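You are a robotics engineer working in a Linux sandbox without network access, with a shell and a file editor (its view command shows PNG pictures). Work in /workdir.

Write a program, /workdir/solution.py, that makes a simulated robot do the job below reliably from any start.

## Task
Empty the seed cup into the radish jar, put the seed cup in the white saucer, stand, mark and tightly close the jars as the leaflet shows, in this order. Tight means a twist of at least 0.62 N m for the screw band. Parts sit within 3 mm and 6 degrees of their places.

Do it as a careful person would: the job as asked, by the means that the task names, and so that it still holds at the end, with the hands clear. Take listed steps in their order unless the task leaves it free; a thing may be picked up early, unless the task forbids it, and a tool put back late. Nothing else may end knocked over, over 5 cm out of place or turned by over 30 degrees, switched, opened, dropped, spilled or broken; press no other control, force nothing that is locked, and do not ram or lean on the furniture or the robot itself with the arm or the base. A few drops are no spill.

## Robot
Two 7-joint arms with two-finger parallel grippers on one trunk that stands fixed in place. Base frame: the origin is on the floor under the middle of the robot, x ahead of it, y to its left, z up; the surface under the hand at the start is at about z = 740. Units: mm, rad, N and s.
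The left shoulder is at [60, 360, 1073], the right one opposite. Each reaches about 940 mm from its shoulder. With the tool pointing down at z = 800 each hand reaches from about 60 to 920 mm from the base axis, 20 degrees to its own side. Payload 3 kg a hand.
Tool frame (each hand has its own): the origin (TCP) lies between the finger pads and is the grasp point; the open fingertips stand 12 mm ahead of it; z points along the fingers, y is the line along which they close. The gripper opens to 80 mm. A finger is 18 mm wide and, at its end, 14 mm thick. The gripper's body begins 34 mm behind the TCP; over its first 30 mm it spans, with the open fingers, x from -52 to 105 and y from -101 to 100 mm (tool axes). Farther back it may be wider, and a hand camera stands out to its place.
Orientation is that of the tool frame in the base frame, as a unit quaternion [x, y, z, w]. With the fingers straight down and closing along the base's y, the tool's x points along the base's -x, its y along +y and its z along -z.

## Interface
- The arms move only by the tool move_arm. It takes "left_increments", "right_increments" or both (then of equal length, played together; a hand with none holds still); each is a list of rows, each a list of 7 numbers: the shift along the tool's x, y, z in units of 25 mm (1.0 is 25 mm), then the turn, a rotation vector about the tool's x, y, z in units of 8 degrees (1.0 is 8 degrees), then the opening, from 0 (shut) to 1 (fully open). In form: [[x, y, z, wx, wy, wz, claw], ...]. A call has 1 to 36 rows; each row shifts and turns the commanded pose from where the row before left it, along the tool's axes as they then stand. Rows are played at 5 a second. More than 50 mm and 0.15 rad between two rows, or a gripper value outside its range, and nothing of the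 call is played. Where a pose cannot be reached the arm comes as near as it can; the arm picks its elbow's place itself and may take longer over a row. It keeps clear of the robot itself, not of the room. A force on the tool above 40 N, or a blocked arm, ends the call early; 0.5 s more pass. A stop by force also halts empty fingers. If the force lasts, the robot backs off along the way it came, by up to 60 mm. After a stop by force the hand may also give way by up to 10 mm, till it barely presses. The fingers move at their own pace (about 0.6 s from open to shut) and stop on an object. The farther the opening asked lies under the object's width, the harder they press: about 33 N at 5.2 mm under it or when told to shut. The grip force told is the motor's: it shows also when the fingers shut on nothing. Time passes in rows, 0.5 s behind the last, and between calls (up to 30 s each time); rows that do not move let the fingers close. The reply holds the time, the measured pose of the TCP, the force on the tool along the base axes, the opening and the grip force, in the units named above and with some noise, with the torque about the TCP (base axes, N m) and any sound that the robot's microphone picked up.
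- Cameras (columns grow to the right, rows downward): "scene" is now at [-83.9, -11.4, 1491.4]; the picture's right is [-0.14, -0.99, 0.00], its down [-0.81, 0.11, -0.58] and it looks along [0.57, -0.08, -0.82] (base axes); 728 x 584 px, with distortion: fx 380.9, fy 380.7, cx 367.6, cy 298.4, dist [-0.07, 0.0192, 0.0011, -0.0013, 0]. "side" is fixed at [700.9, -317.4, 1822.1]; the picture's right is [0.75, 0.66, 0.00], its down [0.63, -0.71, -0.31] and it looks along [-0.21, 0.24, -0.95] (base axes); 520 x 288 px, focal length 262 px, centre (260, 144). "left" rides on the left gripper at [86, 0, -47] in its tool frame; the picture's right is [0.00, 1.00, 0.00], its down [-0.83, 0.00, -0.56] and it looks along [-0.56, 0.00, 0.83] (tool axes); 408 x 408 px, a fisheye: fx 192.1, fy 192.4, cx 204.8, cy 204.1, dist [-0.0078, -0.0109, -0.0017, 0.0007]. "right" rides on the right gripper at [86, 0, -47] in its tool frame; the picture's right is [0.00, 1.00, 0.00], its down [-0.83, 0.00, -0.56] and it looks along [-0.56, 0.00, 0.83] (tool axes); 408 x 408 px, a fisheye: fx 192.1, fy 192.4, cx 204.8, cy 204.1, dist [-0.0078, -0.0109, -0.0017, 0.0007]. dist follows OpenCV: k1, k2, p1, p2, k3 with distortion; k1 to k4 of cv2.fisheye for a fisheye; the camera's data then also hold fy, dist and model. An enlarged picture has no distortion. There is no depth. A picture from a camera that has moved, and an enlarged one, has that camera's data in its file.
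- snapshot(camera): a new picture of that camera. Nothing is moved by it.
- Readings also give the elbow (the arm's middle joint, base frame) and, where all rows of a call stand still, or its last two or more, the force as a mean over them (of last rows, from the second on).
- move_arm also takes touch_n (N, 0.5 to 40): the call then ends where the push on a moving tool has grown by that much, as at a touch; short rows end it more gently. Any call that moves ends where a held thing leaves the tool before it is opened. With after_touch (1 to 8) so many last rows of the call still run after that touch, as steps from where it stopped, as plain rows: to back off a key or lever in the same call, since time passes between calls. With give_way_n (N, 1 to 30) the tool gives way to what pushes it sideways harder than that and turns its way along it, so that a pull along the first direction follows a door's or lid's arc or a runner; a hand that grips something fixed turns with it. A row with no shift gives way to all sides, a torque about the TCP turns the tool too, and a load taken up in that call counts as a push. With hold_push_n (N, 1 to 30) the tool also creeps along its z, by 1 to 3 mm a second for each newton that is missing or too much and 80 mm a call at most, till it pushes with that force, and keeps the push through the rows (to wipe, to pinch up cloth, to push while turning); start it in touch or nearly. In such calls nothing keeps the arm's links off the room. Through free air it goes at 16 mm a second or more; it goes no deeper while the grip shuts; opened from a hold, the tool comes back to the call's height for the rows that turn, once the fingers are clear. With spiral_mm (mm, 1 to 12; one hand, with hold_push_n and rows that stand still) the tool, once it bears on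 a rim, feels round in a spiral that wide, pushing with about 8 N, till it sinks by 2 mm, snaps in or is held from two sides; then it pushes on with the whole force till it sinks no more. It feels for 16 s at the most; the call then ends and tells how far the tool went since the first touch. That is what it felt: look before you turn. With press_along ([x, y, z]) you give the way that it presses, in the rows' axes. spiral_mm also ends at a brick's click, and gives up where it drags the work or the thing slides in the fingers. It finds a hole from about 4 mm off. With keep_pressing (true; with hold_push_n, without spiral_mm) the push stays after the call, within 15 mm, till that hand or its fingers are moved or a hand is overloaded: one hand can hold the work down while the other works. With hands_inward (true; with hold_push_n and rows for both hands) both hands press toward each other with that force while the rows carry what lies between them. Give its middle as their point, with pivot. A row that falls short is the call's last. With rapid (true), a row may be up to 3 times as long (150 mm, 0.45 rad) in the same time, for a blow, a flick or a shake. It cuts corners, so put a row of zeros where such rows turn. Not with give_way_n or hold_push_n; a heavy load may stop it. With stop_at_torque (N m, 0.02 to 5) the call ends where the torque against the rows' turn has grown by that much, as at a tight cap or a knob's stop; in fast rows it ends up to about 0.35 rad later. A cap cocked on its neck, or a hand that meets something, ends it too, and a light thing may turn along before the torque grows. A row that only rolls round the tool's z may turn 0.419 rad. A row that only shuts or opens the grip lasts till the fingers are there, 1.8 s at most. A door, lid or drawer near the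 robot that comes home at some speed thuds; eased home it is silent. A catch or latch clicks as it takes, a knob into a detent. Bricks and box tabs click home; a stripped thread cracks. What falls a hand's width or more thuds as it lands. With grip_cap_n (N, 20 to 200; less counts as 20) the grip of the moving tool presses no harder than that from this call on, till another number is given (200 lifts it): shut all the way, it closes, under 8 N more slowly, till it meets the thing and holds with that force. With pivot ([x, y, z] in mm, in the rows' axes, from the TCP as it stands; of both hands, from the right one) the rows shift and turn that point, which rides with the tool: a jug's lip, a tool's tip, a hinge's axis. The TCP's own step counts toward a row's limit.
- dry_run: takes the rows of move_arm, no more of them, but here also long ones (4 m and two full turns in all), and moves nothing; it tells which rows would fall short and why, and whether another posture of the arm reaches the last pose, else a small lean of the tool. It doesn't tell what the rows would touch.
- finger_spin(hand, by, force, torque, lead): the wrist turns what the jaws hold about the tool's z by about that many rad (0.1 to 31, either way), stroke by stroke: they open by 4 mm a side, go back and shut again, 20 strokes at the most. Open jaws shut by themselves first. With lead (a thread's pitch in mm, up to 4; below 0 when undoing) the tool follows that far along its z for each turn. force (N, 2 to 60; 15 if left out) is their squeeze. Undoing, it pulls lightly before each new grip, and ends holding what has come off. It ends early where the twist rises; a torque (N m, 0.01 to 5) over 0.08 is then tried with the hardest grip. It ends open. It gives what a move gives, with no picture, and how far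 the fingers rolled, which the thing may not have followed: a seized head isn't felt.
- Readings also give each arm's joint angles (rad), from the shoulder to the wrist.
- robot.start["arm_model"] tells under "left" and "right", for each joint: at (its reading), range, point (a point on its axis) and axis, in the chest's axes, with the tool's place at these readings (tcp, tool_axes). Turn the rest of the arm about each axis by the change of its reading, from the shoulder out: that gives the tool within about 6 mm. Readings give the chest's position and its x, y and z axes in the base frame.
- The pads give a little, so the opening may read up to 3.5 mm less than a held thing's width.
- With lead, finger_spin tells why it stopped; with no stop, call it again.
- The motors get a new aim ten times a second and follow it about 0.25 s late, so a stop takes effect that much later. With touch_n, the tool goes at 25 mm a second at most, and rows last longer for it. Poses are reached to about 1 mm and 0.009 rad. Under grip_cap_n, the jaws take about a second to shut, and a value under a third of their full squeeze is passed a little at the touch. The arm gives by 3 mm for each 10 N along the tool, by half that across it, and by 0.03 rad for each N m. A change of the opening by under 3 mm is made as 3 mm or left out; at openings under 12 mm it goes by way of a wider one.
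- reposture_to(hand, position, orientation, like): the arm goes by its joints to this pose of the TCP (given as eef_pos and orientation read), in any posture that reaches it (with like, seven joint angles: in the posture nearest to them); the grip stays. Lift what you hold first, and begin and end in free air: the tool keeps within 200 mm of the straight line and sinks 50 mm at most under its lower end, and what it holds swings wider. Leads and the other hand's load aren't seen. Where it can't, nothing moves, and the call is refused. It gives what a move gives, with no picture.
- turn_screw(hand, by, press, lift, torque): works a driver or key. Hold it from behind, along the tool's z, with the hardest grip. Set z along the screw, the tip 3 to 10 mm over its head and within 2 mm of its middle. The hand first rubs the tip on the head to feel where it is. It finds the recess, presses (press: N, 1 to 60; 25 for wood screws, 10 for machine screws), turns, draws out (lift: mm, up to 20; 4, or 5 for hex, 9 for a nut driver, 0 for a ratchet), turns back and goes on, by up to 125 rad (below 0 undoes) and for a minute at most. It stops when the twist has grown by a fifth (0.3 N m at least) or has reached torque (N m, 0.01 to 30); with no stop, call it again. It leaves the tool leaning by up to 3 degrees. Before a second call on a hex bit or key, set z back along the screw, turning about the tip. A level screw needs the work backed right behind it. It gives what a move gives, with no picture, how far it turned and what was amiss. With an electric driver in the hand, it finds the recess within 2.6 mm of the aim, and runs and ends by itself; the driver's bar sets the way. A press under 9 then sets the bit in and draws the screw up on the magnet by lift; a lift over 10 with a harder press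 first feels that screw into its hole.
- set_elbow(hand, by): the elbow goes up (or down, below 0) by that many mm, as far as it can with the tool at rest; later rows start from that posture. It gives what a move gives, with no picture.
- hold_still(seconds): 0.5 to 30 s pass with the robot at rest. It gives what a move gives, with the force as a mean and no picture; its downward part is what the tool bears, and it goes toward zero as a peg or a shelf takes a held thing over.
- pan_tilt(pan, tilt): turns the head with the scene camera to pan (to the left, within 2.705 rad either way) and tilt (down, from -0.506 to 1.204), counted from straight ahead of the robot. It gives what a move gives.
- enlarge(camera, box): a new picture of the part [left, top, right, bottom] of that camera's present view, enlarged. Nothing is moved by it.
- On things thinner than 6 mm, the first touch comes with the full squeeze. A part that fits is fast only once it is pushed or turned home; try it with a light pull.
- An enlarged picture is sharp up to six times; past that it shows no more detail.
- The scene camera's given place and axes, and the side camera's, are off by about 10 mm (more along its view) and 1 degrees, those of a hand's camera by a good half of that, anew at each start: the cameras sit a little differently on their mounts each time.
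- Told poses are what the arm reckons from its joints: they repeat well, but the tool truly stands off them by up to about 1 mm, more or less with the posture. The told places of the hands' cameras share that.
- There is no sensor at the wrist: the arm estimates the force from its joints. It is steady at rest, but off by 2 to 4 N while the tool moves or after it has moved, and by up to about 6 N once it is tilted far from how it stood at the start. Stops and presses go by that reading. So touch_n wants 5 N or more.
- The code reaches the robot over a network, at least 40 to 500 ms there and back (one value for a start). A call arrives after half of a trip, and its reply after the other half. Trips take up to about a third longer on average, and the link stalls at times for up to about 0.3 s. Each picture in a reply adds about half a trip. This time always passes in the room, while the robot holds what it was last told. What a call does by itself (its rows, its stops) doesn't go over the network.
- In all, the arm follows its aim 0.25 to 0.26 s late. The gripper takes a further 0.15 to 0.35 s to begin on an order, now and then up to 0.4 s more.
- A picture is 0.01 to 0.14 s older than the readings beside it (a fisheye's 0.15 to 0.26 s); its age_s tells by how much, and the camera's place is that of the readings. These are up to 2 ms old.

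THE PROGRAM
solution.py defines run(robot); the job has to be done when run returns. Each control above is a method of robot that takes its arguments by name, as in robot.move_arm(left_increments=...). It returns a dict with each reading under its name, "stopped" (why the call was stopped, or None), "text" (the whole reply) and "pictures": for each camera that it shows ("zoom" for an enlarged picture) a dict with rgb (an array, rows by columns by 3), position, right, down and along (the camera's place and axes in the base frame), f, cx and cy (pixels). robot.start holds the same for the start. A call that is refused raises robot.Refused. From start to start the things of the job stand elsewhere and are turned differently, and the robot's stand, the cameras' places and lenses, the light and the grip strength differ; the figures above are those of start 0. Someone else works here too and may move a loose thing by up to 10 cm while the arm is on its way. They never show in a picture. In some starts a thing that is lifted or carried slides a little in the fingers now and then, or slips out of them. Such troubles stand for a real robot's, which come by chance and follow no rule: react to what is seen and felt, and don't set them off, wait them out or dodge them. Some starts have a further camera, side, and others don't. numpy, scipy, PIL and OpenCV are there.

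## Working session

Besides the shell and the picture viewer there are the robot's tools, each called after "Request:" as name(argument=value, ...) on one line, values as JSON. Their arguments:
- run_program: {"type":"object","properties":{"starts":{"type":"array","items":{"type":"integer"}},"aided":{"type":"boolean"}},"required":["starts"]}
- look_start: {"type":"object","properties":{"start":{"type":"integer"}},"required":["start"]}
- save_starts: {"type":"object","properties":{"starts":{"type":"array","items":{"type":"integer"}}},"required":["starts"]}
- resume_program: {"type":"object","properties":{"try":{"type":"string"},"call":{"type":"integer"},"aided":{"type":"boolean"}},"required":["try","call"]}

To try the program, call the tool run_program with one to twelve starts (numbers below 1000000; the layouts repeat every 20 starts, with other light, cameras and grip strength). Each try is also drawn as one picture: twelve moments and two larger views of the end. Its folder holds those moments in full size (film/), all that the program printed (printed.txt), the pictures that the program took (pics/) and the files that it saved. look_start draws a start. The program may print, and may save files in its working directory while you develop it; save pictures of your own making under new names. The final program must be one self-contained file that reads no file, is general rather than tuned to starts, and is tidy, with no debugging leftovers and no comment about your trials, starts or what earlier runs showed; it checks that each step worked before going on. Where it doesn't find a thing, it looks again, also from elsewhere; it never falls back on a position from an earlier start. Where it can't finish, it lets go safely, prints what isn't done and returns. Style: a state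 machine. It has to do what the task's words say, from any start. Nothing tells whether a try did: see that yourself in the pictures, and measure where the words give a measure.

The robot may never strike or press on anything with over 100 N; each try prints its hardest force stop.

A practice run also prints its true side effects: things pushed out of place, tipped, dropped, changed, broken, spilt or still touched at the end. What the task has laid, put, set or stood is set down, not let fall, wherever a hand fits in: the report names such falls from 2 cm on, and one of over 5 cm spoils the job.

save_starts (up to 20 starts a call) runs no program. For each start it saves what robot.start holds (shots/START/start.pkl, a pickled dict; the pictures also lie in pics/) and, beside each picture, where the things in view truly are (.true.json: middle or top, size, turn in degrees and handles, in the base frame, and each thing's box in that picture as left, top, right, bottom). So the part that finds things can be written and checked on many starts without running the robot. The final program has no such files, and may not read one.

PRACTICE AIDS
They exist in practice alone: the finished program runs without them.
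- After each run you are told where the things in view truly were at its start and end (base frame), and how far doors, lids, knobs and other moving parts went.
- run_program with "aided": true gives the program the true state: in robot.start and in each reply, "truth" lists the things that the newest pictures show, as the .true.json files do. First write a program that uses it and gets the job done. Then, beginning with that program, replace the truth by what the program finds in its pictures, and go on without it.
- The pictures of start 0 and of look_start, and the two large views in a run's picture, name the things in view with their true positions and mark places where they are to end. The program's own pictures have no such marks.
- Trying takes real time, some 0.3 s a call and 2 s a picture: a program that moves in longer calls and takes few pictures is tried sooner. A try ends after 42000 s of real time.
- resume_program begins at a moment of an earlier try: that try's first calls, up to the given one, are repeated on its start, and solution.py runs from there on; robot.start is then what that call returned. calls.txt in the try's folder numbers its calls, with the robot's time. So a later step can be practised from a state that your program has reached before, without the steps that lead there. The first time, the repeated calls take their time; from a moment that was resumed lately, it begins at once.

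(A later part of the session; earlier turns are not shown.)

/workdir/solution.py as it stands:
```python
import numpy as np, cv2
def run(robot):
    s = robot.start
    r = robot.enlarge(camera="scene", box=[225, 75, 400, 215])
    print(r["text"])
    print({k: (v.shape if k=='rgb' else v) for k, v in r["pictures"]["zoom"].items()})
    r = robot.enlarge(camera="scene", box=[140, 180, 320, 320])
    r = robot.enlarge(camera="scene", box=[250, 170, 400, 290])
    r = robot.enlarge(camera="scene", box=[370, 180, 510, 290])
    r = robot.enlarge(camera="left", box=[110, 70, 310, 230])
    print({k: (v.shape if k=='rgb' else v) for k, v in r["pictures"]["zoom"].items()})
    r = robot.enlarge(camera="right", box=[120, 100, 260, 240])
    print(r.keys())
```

View /workdir/pics/sheet0.png

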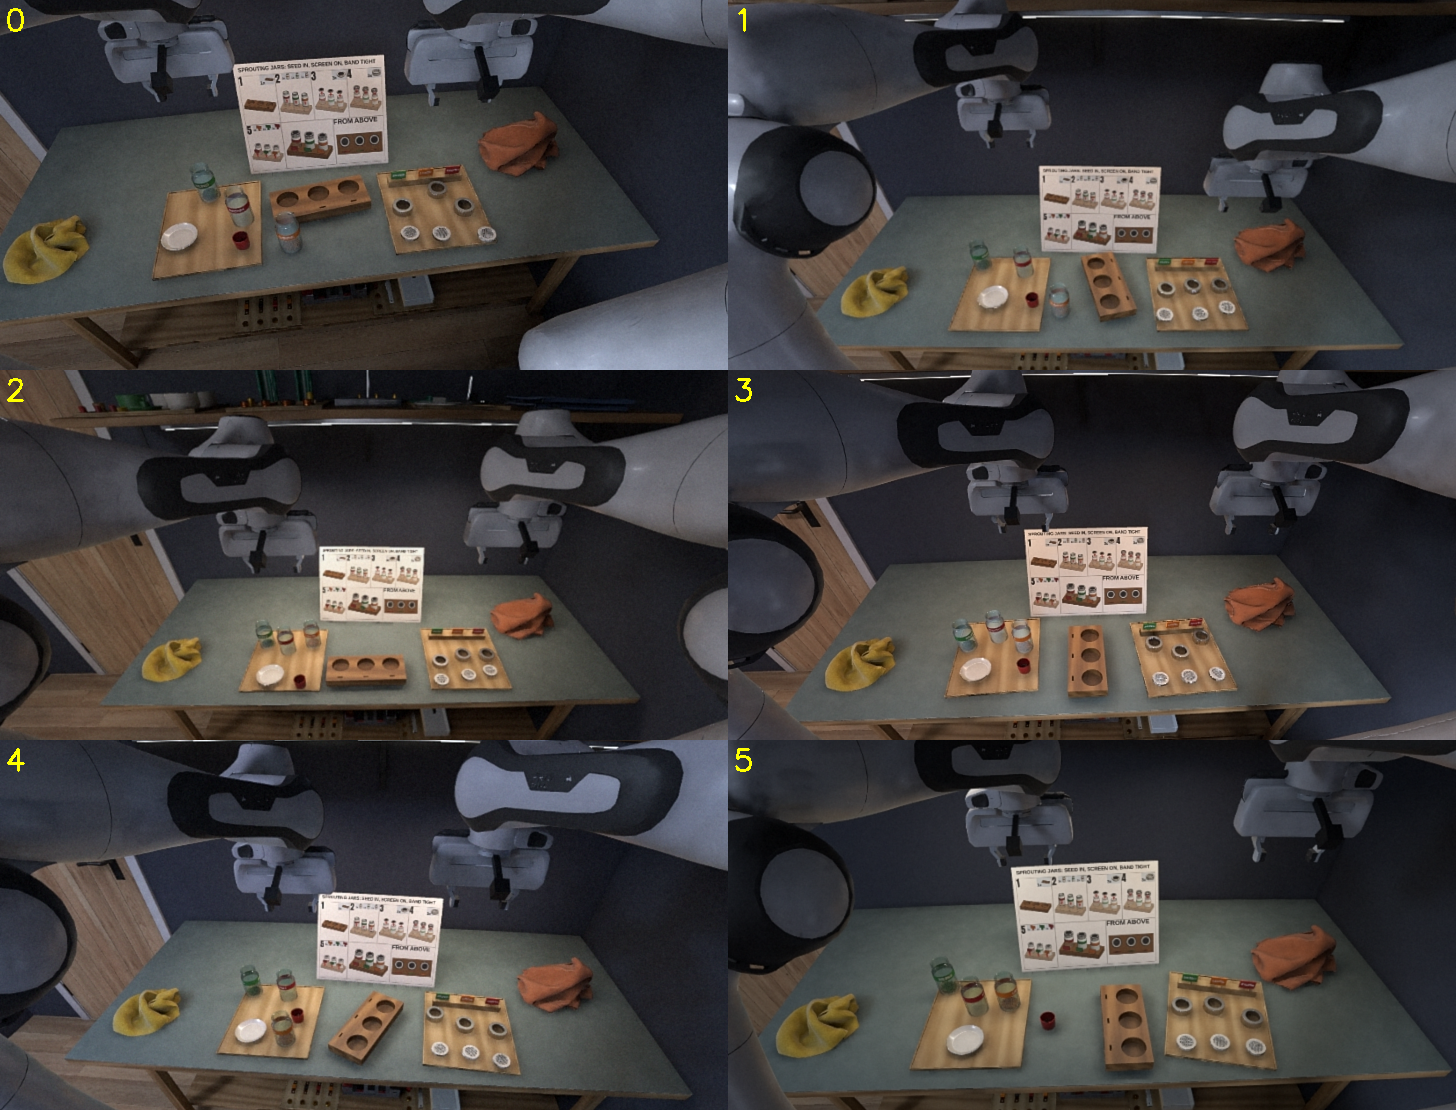

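View /workdir/pics/sheet1.png

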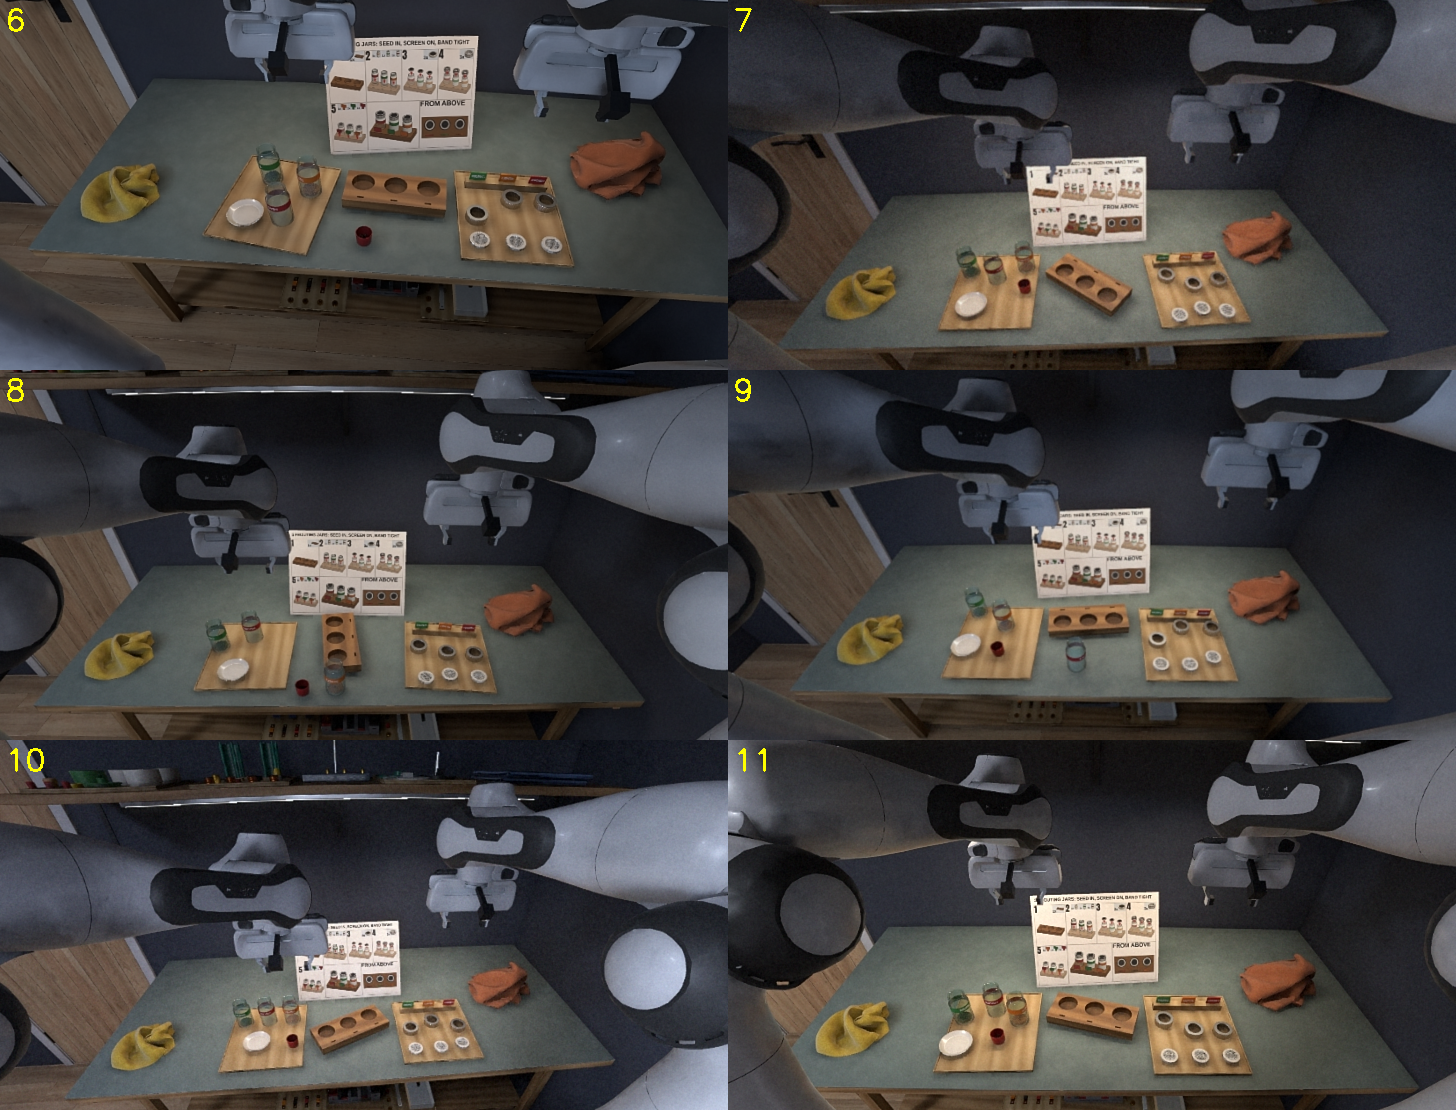

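View /workdir/pics/sheet2.png

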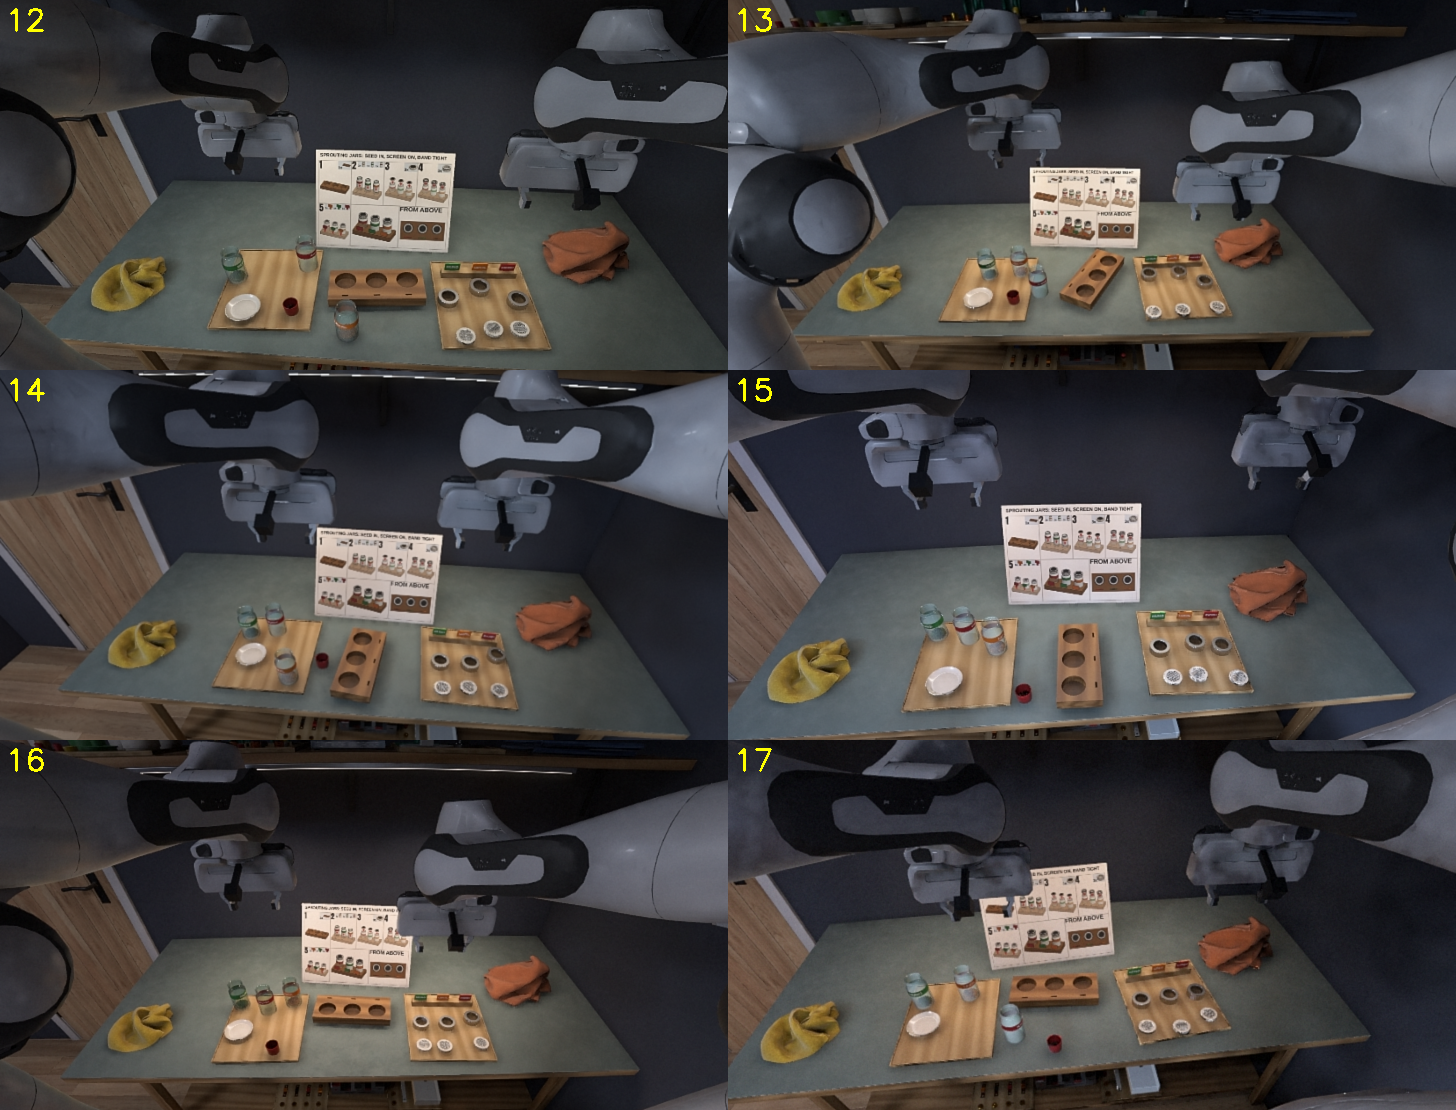

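```bash
cd /workdir; mkdir -p dev; cat > dev/base0.py <<'EOF'
import numpy as np, cv2, pickle
from scipy.spatial.transform import Rotation as Rot
np.set_printoptions(precision=2, suppress=True, linewidth=200)

def down(yaw_deg=0.0):
    """fingers down; yaw 0: camera on the robot's side"""
    return Rot.from_euler('z', yaw_deg, degrees=True).as_matrix() @ np.diag([-1., 1., -1.])

class Bot:
    def __init__(s, robot):
        s.r = robot; s.last = dict(robot.start); s.grip = {'left': 1.0, 'right': 1.0}
        s.truth = {}
    def take(s, r):
        s.last.update({k: v for k, v in r.items()}); return r
    def pose(s, h):
        return np.array(s.last[h+'_eef_pos'], float), Rot.from_quat(s.last[h+'_orientation']).as_matrix()
    def rows(s, h, pts, step=40, astep=0.14, g=None, start=None):
        p, R = start or s.pose(h); out = []
        g = s.grip[h] if g is None else g
        for q, Q in pts:
            q = np.array(q, float); Q = R if Q is None else Q
            rv = Rot.from_matrix(R.T @ Q).as_rotvec()
            n = int(max(1, np.ceil(np.linalg.norm(q-p)/step), np.ceil(np.linalg.norm(rv)/astep)))
            d = (q-p)/n; dR = Rot.from_rotvec(rv/n).as_matrix()
            for i in range(n):
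                out.append(list(R.T @ d/25) + list(np.degrees(rv/n)/8) + [g]); R = R @ dR
            p = q
        return [[float(x) for x in r] for r in out]
    def go(s, h, p, R=None, step=40, astep=0.14, g=None, settle=0, **kw):
        if g is not None: s.grip[h] = g
        rows = s.rows(h, [(p, R)], step, astep) + [[0,0,0,0,0,0,s.grip[h]]]*settle
        for i in range(0, len(rows), 36):
            r = s.take(s.r.move_arm(**{h+'_increments': rows[i:i+36]}, **kw))
            if r['stopped']: break
        return r
    def jaw(s, h, g, n=1, **kw):
        s.grip[h] = g
        return s.take(s.r.move_arm(**{h+'_increments': [[0,0,0,0,0,0,g]]*n}, **kw))
    def show(s, h, tag=''):
        l = s.last
        print(tag, 't', l['t'], h, l[h+'_eef_pos'], l[h+'_orientation'], 'F', l[h+'_contact_force'], 'M', l[h+'_moment'], 'gap', l[h+'_finger_gap'], l[h+'_finger_force'], 'stop', l['stopped'])
EOF
cat dev/base0.py > solution.py; cat >> solution.py <<'EOF'
def run(robot):
    b = Bot(robot)
    print(robot.start.get('truth'))
    for box in ([235,85,300,150],[290,85,355,150],[330,85,395,150],[240,140,305,205],[280,135,345,200],[325,130,390,195]):
        robot.enlarge(camera='scene', box=box)
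    r = b.go('left', [665,206,900], down(0))
    print(r['text']); print(r.keys(), r['pictures'].keys())
    r = robot.snapshot(camera='left'); print(r.keys(), r['text'])
    r = b.go('right', [600,-280,800], down(0))
    b.show('right')
    r = robot.snapshot(camera='right')
    r = b.jaw('right', 1.0, 2); b.show('right')
    r = robot.enlarge(camera='right', box=[140,120,270,250])
    r = robot.dry_run(right_increments=[[0,0,-4,0,0,0,1],[0,0,0,0,0,10,1],[-30,0,0,0,0,0,1]])
    print(r)
EOF
```

```text
(no output)
```

Request:
run_program(starts=[0], aided=true)

```text
start 0: the program ran to its end; ended at 10 s after 13 calls; force stops 0; side effects: none; picture: runs/003_start0/film.png
truly, at the start (base frame, mm): seed cup middle [577.0, 205.0, 763.0], turned -165.0 degrees; radish jar middle [665.0, 206.0, 798.0], turned -93.0 degrees; cup saucer top [623.0, 370.0, 750.0], turned 101.0 degrees; wooden jar stand middle [697.0, -4.0, 757.0], turned -82.0 degrees; radish marker middle [745.0, -395.0, 770.0], turned -90.0 degrees; sprouting screen middle [545.0, -227.0, 752.0], turned -90.0 degrees; mung jar middle [775.0, 306.0, 798.0], turned -93.0 degrees; mung marker middle [745.0, -235.0, 770.0], turned -90.0 degrees; sprouting screen middle [532.0, -308.0, 752.0], turned -18.0 degrees; lentil jar middle [560.0, 81.0, 792.0], turned 84.0 degrees; lentil marker middle [745.0, -315.0, 770.0], turned -90.0 degrees; sprouting screen middle [514.0, -426.0, 752.0], turned -171.0 degrees; screw band middle [640.0, -227.0, 756.0], turned 90.0 degrees; screw band middle [694.0, -339.0, 756.0], turned 178.0 degrees; screw band middle [617.0, -395.0, 756.0], turned 173.0 degrees; jar board middle [661.0, 295.0, 745.0], turned -88.0 degrees
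truly, at the end (base frame, mm): seed cup middle [577.0, 205.0, 763.0], turned -165.0 degrees; radish jar middle [665.0, 206.0, 798.0], turned -93.0 degrees; cup saucer top [623.0, 370.0, 750.0], turned 101.0 degrees; wooden jar stand middle [697.0, -4.0, 757.0], turned -82.0 degrees; radish marker middle [745.0, -395.0, 770.0], turned -90.0 degrees; sprouting screen middle [545.0, -227.0, 752.0], turned -90.0 degrees; mung jar middle [775.0, 306.0, 798.0], turned -93.0 degrees; mung marker middle [745.0, -235.0, 770.0], turned -90.0 degrees; sprouting screen middle [532.0, -308.0, 752.0], turned -18.0 degrees; lentil jar middle [560.0, 81.0, 792.0], turned 84.0 degrees; lentil marker middle [745.0, -315.0, 770.0], turned -90.0 degrees; sprouting screen middle [514.0, -426.0, 752.0], turned -171.0 degrees; screw band middle [640.0, -227.0, 756.0], turned 90.0 degrees; screw band middle [694.0, -339.0, 756.0], turned 178.0 degrees; screw band middle [617.0, -395.0, 756.0], turned 173.0 degrees; band board middle [645.0, -315.0, 754.0], turned -90.0 degrees
tretched; short by 171.0 mm and 0.0 rad; no clear posture reaches the last pose from here)', 'right hand would fall short': 'row 3 (row 3: the arm is stretched; short by 171.0 mm and 0.0 rad; no clear posture reaches the last pose from here)', 'truth': [{'name': 'seed cup', 'centre': [577.0, 205.0, 763.0], 'size': [40.0, 39.0, 34.0], 'yaw': -165.0, 'tilt': 0, 'foot_top_z': [746.0, 780.0]}, {'name': 'radish jar', 'centre': [665.0, 206.0, 798.0], 'size': [58.0, 58.0, 105.0], 'yaw': -93.0, 'tilt': 0, 'foot_top_z': [746.0, 851.0]}, {'name': 'cup saucer', 'top': [623.0, 370.0, 750.0], 'size': [57.0, 57.0], 'yaw': 101.0}, {'name': 'wooden jar stand', 'centre': [697.0, -4.0, 757.0], 'size': [264.0, 112.0, 34.0], 'yaw': -82.0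, 'tilt': 0, 'foot_top_z': [740.0, 774.0]}, {'name': 'radish marker', 'centre': [745.0, -395.0, 770.0], 'size': [44.0, 4.0, 48.0], 'yaw': -90.0, 'tilt': 0, 'foot_top_z': [746.0, 794.0]}, {'name': 'sprouting screen', 'centre': [545.0, -227.0, 752.0], 'size': [49.0, 49.0, 13.0], 'yaw': -90.0, 'tilt': 0, 'foot_top_z': [746.0, 759.0]}, {'name': 'mung jar', 'centre': [775.0, 306.0, 798.0], 'size': [58.0, 58.0, 105.0], 'yaw': -93.0, 'tilt': 0, 'foot_top_z': [746.0, 851.0]}, {'name': 'mung marker', 'centre': [745.0, -235.0, 770.0], 'size': [44.0, 4.0, 48.0], 'yaw': -90.0, 'tilt': 0, 'foot_top_z': [746.0, 794.0]}, {'name': 'sprouting screen', 'centre': [532.0, -308.0, 752.0], 'size': [49.0, 49.0, 13.0], 'yaw': -18.0, 'tilt': 0, 'foot_top_z': [746.0, 759.0]}, {'name': 'lentil jar', 'centre': [560.0, 81.0, 792.0], 'size': [58.0, 58.0, 105.0], 'yaw': 84.0, 'tilt': 0, 'foot_top_z': [740.0, 845.0]}, {'name': 'lentil marker', 'centre': [745.0, -315.0, 770.0], 'size': [44.0, 4.0, 48.0], 'yaw': -90.0, 'tilt': 0, 'foot_top_z': [746.0, 794.0]}, {'name': 'sprouting screen', 'centre': [514.0, -426.0, 752.0], 'size': [49.0, 49.0, 13.0], 'yaw': -171.0, 'tilt': 0, 'foot_top_z': [746.0, 759.0]}, {'name': 'screw band', 'centre': [640.0, -227.0, 756.0], 'size': [56.0, 56.0, 20.0], 'yaw': 90.0, 'tilt': 0, 'foot_top_z': [746.0, 766.0]}, {'name': 'screw band', 'centre': [694.0, -339.0, 756.0], 'size': [56.0, 56.0, 20.0], 'yaw': 178.0, 'tilt': 0, 'foot_top_z': [746.0, 766.0]}, {'name': 'screw band', 'centre': [617.0, -395.0, 756.0], 'size': [56.0, 56.0, 20.0], 'yaw': 173.0, 'tilt': 0, 'foot_top_z': [746.0, 766.0]}, {'name': 'band board', 'centre': [645.0, -315.0, 754.0], 'size': [270.0, 310.0, 28.0], 'yaw': -90.0, 'tilt': 0, 'foot_top_z': [740.0, 768.0]}], 'pictures': {}}
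```

```bash
cd /workdir; cut -c1-700 runs/003_start0/printed.txt | tail -n +2; cat runs/003_start0/calls.txt; ls runs/003_start0/pics runs/003_start0
cat > mont.py <<'EOF'
import sys, cv2, numpy as np
# mont.py out cols size files...
out, cols, size = sys.argv[1], int(sys.argv[2]), int(sys.argv[3])
ims=[]
for f in sys.argv[4:]:
    im=cv2.imread(f); s=size/max(im.shape[:2]); im=cv2.resize(im,None,fx=s,fy=s,interpolation=cv2.INTER_AREA if s<1 else cv2.INTER_CUBIC)
    cv2.putText(im,f.split('/')[-1][:-4],(4,14),0,0.45,(0,255,255),1)
    ims.append(im)
H=max(i.shape[0] for i in ims); W=max(i.shape[1] for i in ims)
ims=[np.pad(i,((0,H-i.shape[0]),(0,W-i.shape[1]),(0,0))) for i in ims]
while len(ims)%cols: ims.append(np.zeros_like(ims[0]))
cv2.imwrite(out,np.vstack([np.hstack(ims[i:i+cols]) for i in range(0,len(ims),cols)]))
EOF
python3 mont.py pics/m.png 3 480 runs/003_start0/pics/00[1-6]_zoom.png
```

```text
t: 4.4
left_eef_pos: [665.5, 205.3, 900.4]
left_orientation: [-0.001, 1.0, 0.0, 0.0]
left_contact_force: [0.7, 0.8, 0.8]
left_moment: [-0.03, 0.11, -0.07]
left_finger_gap: 80.0
left_finger_force: 0.1
left_joint angles: [0.18, 0.442, 0.075, 1.925, -0.045, 0.777, 0.281]
left_elbow: [265.1, 317.2, 1323.8]
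right_eef_pos: [508.0, -272.5, 1153.9]
right_orientation: [-0.001, 1.0, 0.0, 0.001]
right_contact_force: [0.3, 1.2, -1.9]
right_moment: [-0.05, 0.05, -0.05]
right_finger_gap: 80.0
right_finger_force: 0.1
right_joint angles: [0.099, -0.325, 0.082, 2.203, 0.028, 1.262, 0.169]
right_elbow: [36.0, -355.9, 1399.1]
left joints allow a turn about the tool's z of: [4.538, -2.443]
chest position: [-0.2, -0.1, 1073.0]
chest axes: [[1.0, 0.0, 0.0003], [0.0, 1.0, 0.0], [-0.0003, 0.0, 1.0]]
head pan, tilt: [-0.141, 0.958]
dict_keys(['stopped', 'text', 't', 'left_eef_pos', 'left_orientation', 'left_contact_force', 'left_moment', 'left_finger_gap', 'left_finger_force', 'left_joint angles', 'left_elbow', 'right_eef_pos', 'right_orientation', 'right_contact_force', 'right_moment', 'right_finger_gap', 'right_finger_force', 'right_joint angles', 'right_elbow', "left joints allow a turn about the tool's z of", 'chest position', 'chest axes', 'head pan, tilt', 'truth', 'pictures']) dict_keys([])
dict_keys(['stopped', 'text', 'taken', 'truth', 'pictures']) taken
 t 7.5 right [599.2, -280.5, 800.2] [-0.001, 1.0, 0.0, -0.001] F [0.9, 1.5, -1.9] M [-0.2, -0.06, 0.12] gap 80.0 0.1 stop None
 t 9.0 right [599.2, -280.5, 799.8] [-0.001, 1.0, 0.0, 0.0] F [0.3, 0.6, -2.3] M [-0.09, -0.11, 0.12] gap 80.0 0.1 stop None
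{'stopped': None, 'text': 'right hand would fall short: row 3 (row 3: the arm is stretched; short by 171.0 mm and 0.0 rad; no clear posture reaches the last pose from here)', 'right hand would fall short': 'row 3 (row 3: the arm is stretched; short by 171.0 mm and 0.0 rad; no clear posture reaches the last pose from here)', 'truth': [{'name': 'seed cup', 'centre': [577.0, 205.0, 763.0], 'size': [40.0, 39.0, 34.0], 'yaw': -165.0, 'tilt': 0, 'foot_top_z': [746.0, 780.0]}, {'name': 'radish jar', 'centre': [665.0, 206.0, 798.0], 'size': [58.0, 58.0, 105.0], 'yaw': -93.0, 'tilt': 0, 'foot_top_z': [746.0, 851.0]}, {'name': 'cup saucer', 'top': [623.0, 370.0, 750.0], 'size': [57.0, 57.0], 'yaw': 10
1 0.1 s enlarge
2 0.7 s enlarge
3 1.0 s enlarge
4 1.4 s enlarge
5 1.8 s enlarge
6 2.1 s enlarge
7 4.4 s move_arm
8 4.6 s snapshot
9 7.5 s move_arm
10 7.7 s snapshot
11 9.0 s move_arm
12 9.2 s enlarge
13 9.6 s dry_run
runs/003_start0:
calls.txt
film
film.png
pics
printed.txt
solution.py

runs/003_start0/pics:
000_left.json
000_left.png
000_right.json
000_right.png
000_scene.json
000_scene.png
000_side.json
000_side.png
001_zoom.json
001_zoom.png
002_zoom.json
002_zoom.png
003_zoom.json
003_zoom.png
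004_zoom.json
004_zoom.png
005_zoom.json
005_zoom.png
006_zoom.json
006_zoom.png
008_left.json
008_left.png
011_right.json
011_right.png
013_zoom.json
013_zoom.png
```

View /workdir/pics/m.png

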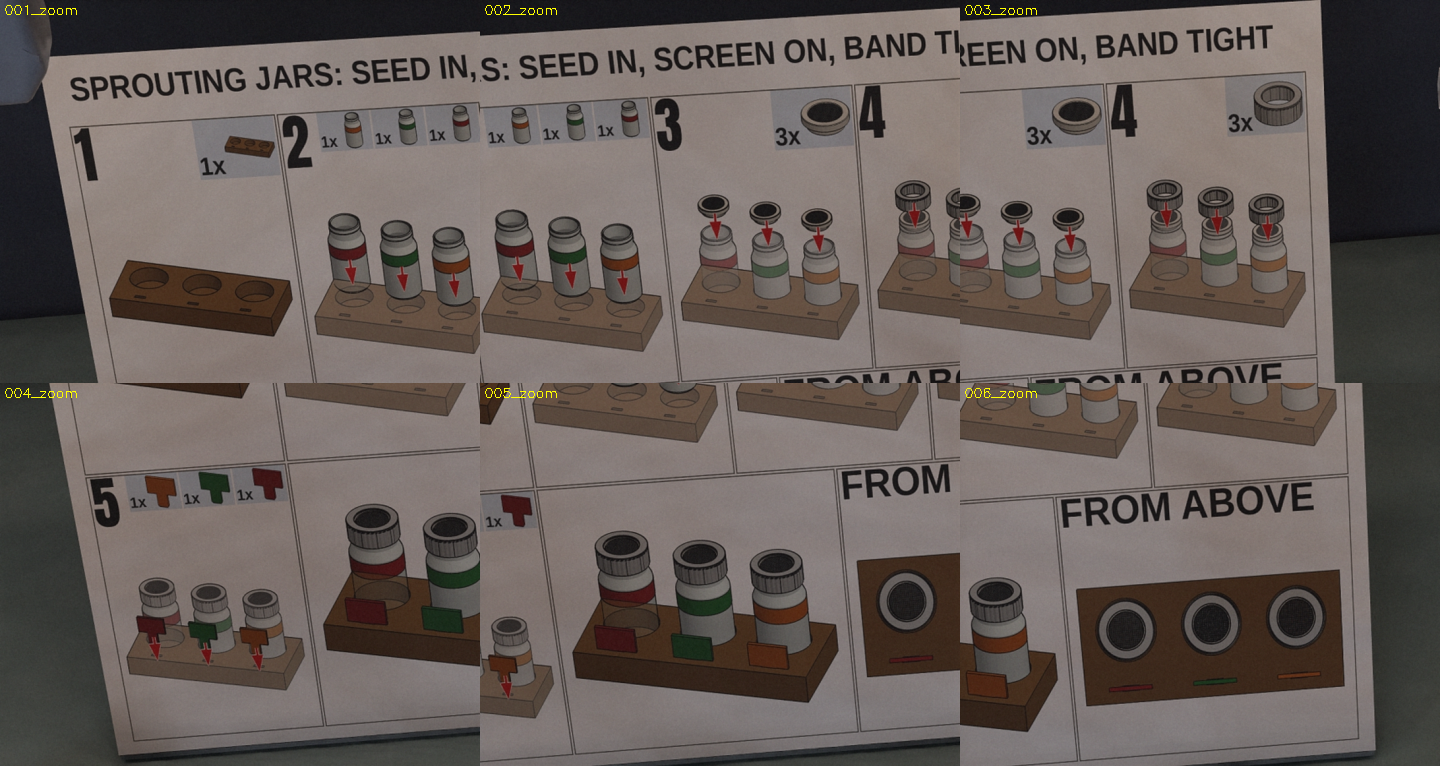

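```bash
cd /workdir; python3 mont.py pics/m.png 3 600 runs/003_start0/pics/008_left.png runs/003_start0/pics/011_right.png runs/003_start0/pics/013_zoom.png
python3 - <<'EOF'
import pickle, numpy as np, cv2, json
ims=[]
for s in range(20):
    d=pickle.load(open(f'shots/{s}/start.pkl','rb'))
    p=d['pictures']['scene']['rgb']
    g=cv2.cvtColor(p,cv2.COLOR_RGB2GRAY)
    m=(cv2.GaussianBlur(p.min(2),(0,0),6)); m[:, :230]=0; m[:,500:]=0; m[330:]=0
    m=cv2.blur(np.where((p[...,0].astype(int)>p[...,2].astype(int))&(g>120),g,0).astype(np.float32),(90,70))*(m>0)
    y,x=np.unravel_index(m.argmax(),m.shape)
    im=cv2.resize(p[max(0,y-65):y+65,x-80:x+80],(320,260),interpolation=cv2.INTER_CUBIC)
    ims.append(im)
cv2.imwrite('pics/leaf.png',np.vstack([np.hstack(ims[i:i+5]) for i in range(0,20,5)])[...,::-1])
EOF
```

```text
(no output)
```

View /workdir/pics/m.png

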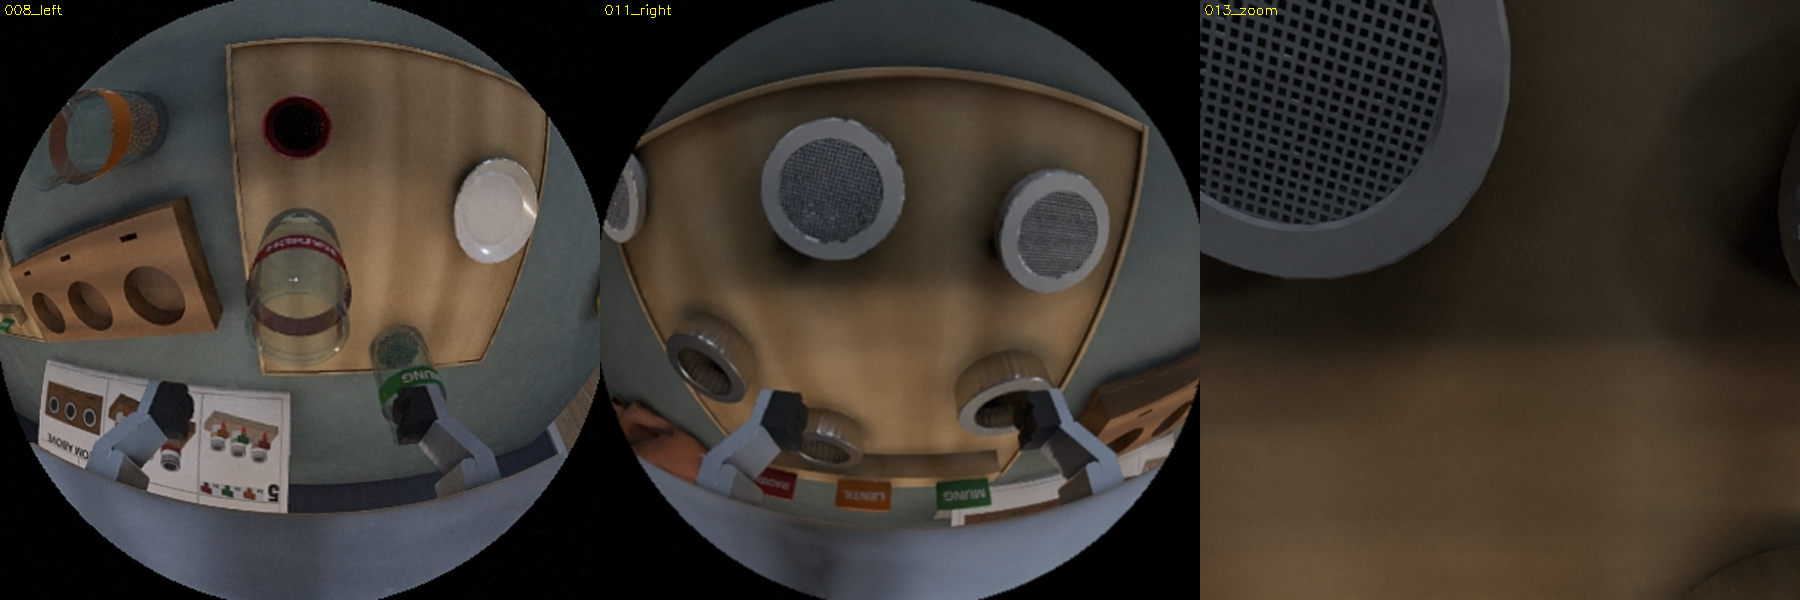

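View /workdir/pics/leaf.png

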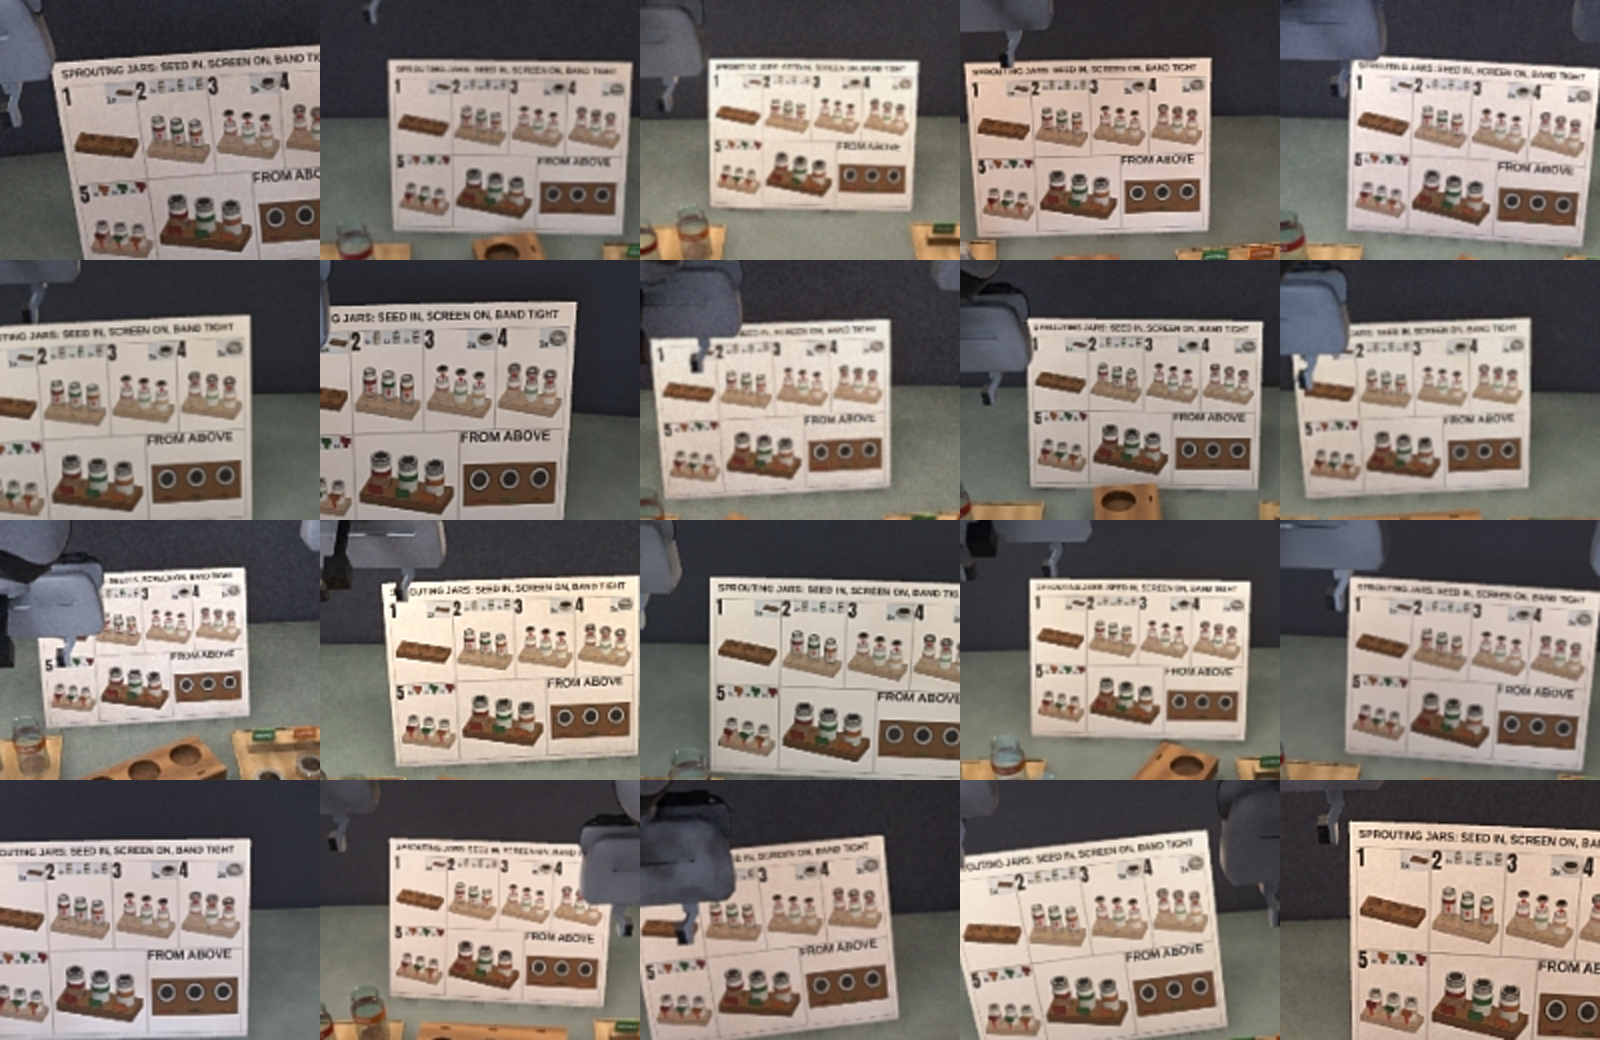

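```bash
cd /workdir; cat >> dev/base0.py <<'EOF'

CAM_P = np.array([86., 0, -47]); _a = np.radians(34.25)
CAM_R = np.array([[0,1,0],[-np.cos(_a),0,-np.sin(_a)],[-np.sin(_a),0,np.cos(_a)]]).T
def tilt(yaw, t):
    """tool leaning forward (fingers pointing along heading yaw) by t degrees from straight down"""
    return Rot.from_euler('z', yaw, degrees=True).as_matrix() @ Rot.from_euler('y', -t, degrees=True).as_matrix() @ np.diag([-1., 1., -1.])
def look(b, h, target, dist, yaw, t, rad, move=True):
    R = tilt(yaw, t); cam = np.array(target) - dist * R @ CAM_R[:, 2]
    p = cam - R @ CAM_P
    print('look', p)
    if move: b.go(h, p, R, settle=2)
    w = max(34, rad/dist*192)
    return b.r.enlarge(camera=h, box=[int(205-w), int(204-w), int(205+w), int(204+w)])
def things(r, name):
    return [t for t in r['truth'] if t['name'] == name]
EOF
cat dev/base0.py > solution.py; cat >> solution.py <<'EOF'
def run(robot):
    b = Bot(robot)
    # start 12: stand at 614,45 yaw -85; lentil jar 465,109
    c = np.array([614,45,774.]); u = np.array([np.cos(np.radians(-85)), np.sin(np.radians(-85)), 0])
    b.go('right', [500,-100,1000], down(0))
    look(b, 'right', c, 260, 0, -34.25, 150)
    look(b, 'right', c+84*u, 160, 0, -34.25, 70)
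    look(b, 'right', c+84*u, 170, 45, 0, 70)
    b.go('right', [500,-200,1000], down(0))
    look(b, 'right', [467,-187,752], 150, 0, 40, 36)
    b.go('right', [500,-200,1000], down(0))
    look(b, 'right', [589,-153,756], 140, 0, -34.25, 36)
    look(b, 'right', [589,-153,756], 160, 0, 15, 36)
    look(b, 'right', [694,-249,780], 160, 0, 25, 36)
    look(b, 'right', [694,-249,780], 160, 0, -34.25, 36)
    b.go('right', [500,-400,1100], down(0))
    b.go('left', [300,109,1100], down(0))
    look(b, 'left', [465,109,800], 220, 0, 35, 65)
    look(b, 'left', [465,109,830], 200, 0, 40, 35)
    b.go('left', [400,109,1100], down(0))
    look(b, 'left', [465,109,845], 130, 0, -34.25, 35)
    look(b, 'left', [523,266,780], 160, 0, -34.25, 30)
    look(b, 'left', [523,266,765], 200, 0, 20, 30)
    look(b, 'left', [518,399,755], 200, 0, 20, 60)
    b.go('left', [500,300,1100], down(0))
EOF
```

```text
(no output)
```

Request:
run_program(starts=[12], aided=true)

```text
start 12: the program ran to its end; ended at 46 s after 35 calls; force stops 0; side effects: none; picture: runs/004_start12/film.png
truly, at the start (base frame, mm): seed cup middle [523.0, 266.0, 763.0], turned -142.0 degrees; radish jar middle [697.0, 255.0, 798.0], turned -13.0 degrees; cup saucer top [518.0, 399.0, 750.0], turned 171.0 degrees; wooden jar stand middle [614.0, 45.0, 757.0], turned -85.0 degrees; radish marker middle [698.0, -329.0, 770.0], turned -87.0 degrees; sprouting screen middle [467.0, -187.0, 752.0], turned 55.0 degrees; mung jar middle [635.0, 454.0, 799.0], turned 175.0 degrees; mung marker middle [689.0, -170.0, 770.0], turned -87.0 degrees; sprouting screen middle [494.0, -260.0, 752.0], turned -87.0 degrees; lentil jar middle [465.0, 109.0, 792.0], turned 61.0 degrees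; lentil marker middle [694.0, -249.0, 770.0], turned -87.0 degrees; sprouting screen middle [497.0, -328.0, 752.0], turned 112.0 degrees; screw band middle [589.0, -153.0, 756.0], turned -131.0 degrees; screw band middle [635.0, -245.0, 756.0], turned -10.0 degrees; screw band middle [593.0, -343.0, 756.0], turned 93.0 degrees; jar board middle [612.0, 350.0, 745.0], turned -87.0 degrees
truly, at the end (base frame, mm): seed cup middle [523.0, 266.0, 763.0], turned -142.0 degrees; radish jar middle [697.0, 255.0, 798.0], turned -13.0 degrees; cup saucer top [518.0, 399.0, 750.0], turned 171.0 degrees; wooden jar stand middle [614.0, 45.0, 757.0], turned -85.0 degrees; radish marker middle [698.0, -329.0, 770.0], turned -87.0 degrees; sprouting screen middle [467.0, -187.0, 752.0], turned 55.0 degrees; mung jar middle [635.0, 454.0, 799.0], turned 175.0 degrees; mung marker middle [689.0, -170.0, 770.0], turned -87.0 degrees; sprouting screen middle [494.0, -260.0, 752.0], turned -87.0 degrees; lentil jar middle [465.0, 109.0, 792.0], turned 61.0 degrees; lentil marker middle [694.0, -249.0, 770.0], turned -87.0 degrees; sprouting screen middle [497.0, -328.0, 752.0], turned 112.0 degrees; screw band middle [589.0, -153.0, 756.0], turned -131.0 degrees; screw band middle [635.0, -245.0, 756.0], turned -10.0 degrees; screw band middle [593.0, -343.0, 756.0], turned 93.0 degrees; white saucer middle [518.0, 399.0, 753.0], turned 171.0 degrees
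look [658.63  45.   946.75]
look [665.96 -38.68 846.75]
look [614.48 -45.52 867.52]
look [ 418.72 -187.    811.99]
look [ 633.63 -153.    808.75]
look [ 563.02 -153.    837.3 ]
look [ 654.3  -249.    855.56]
look [ 738.63 -249.    852.75]
look [356.68 109.   888.77]
look [368.6  109.   903.56]
look [509.63 109.   887.75]
look [567.63 266.   852.75]
look [457.57 266.   867.1 ]
look [452.57 399.   857.1 ]
```

```bash
cd /workdir; python3 mont.py pics/m.png 4 408 runs/004_start12/pics/*_zoom.png
```

```text
(no output)
```

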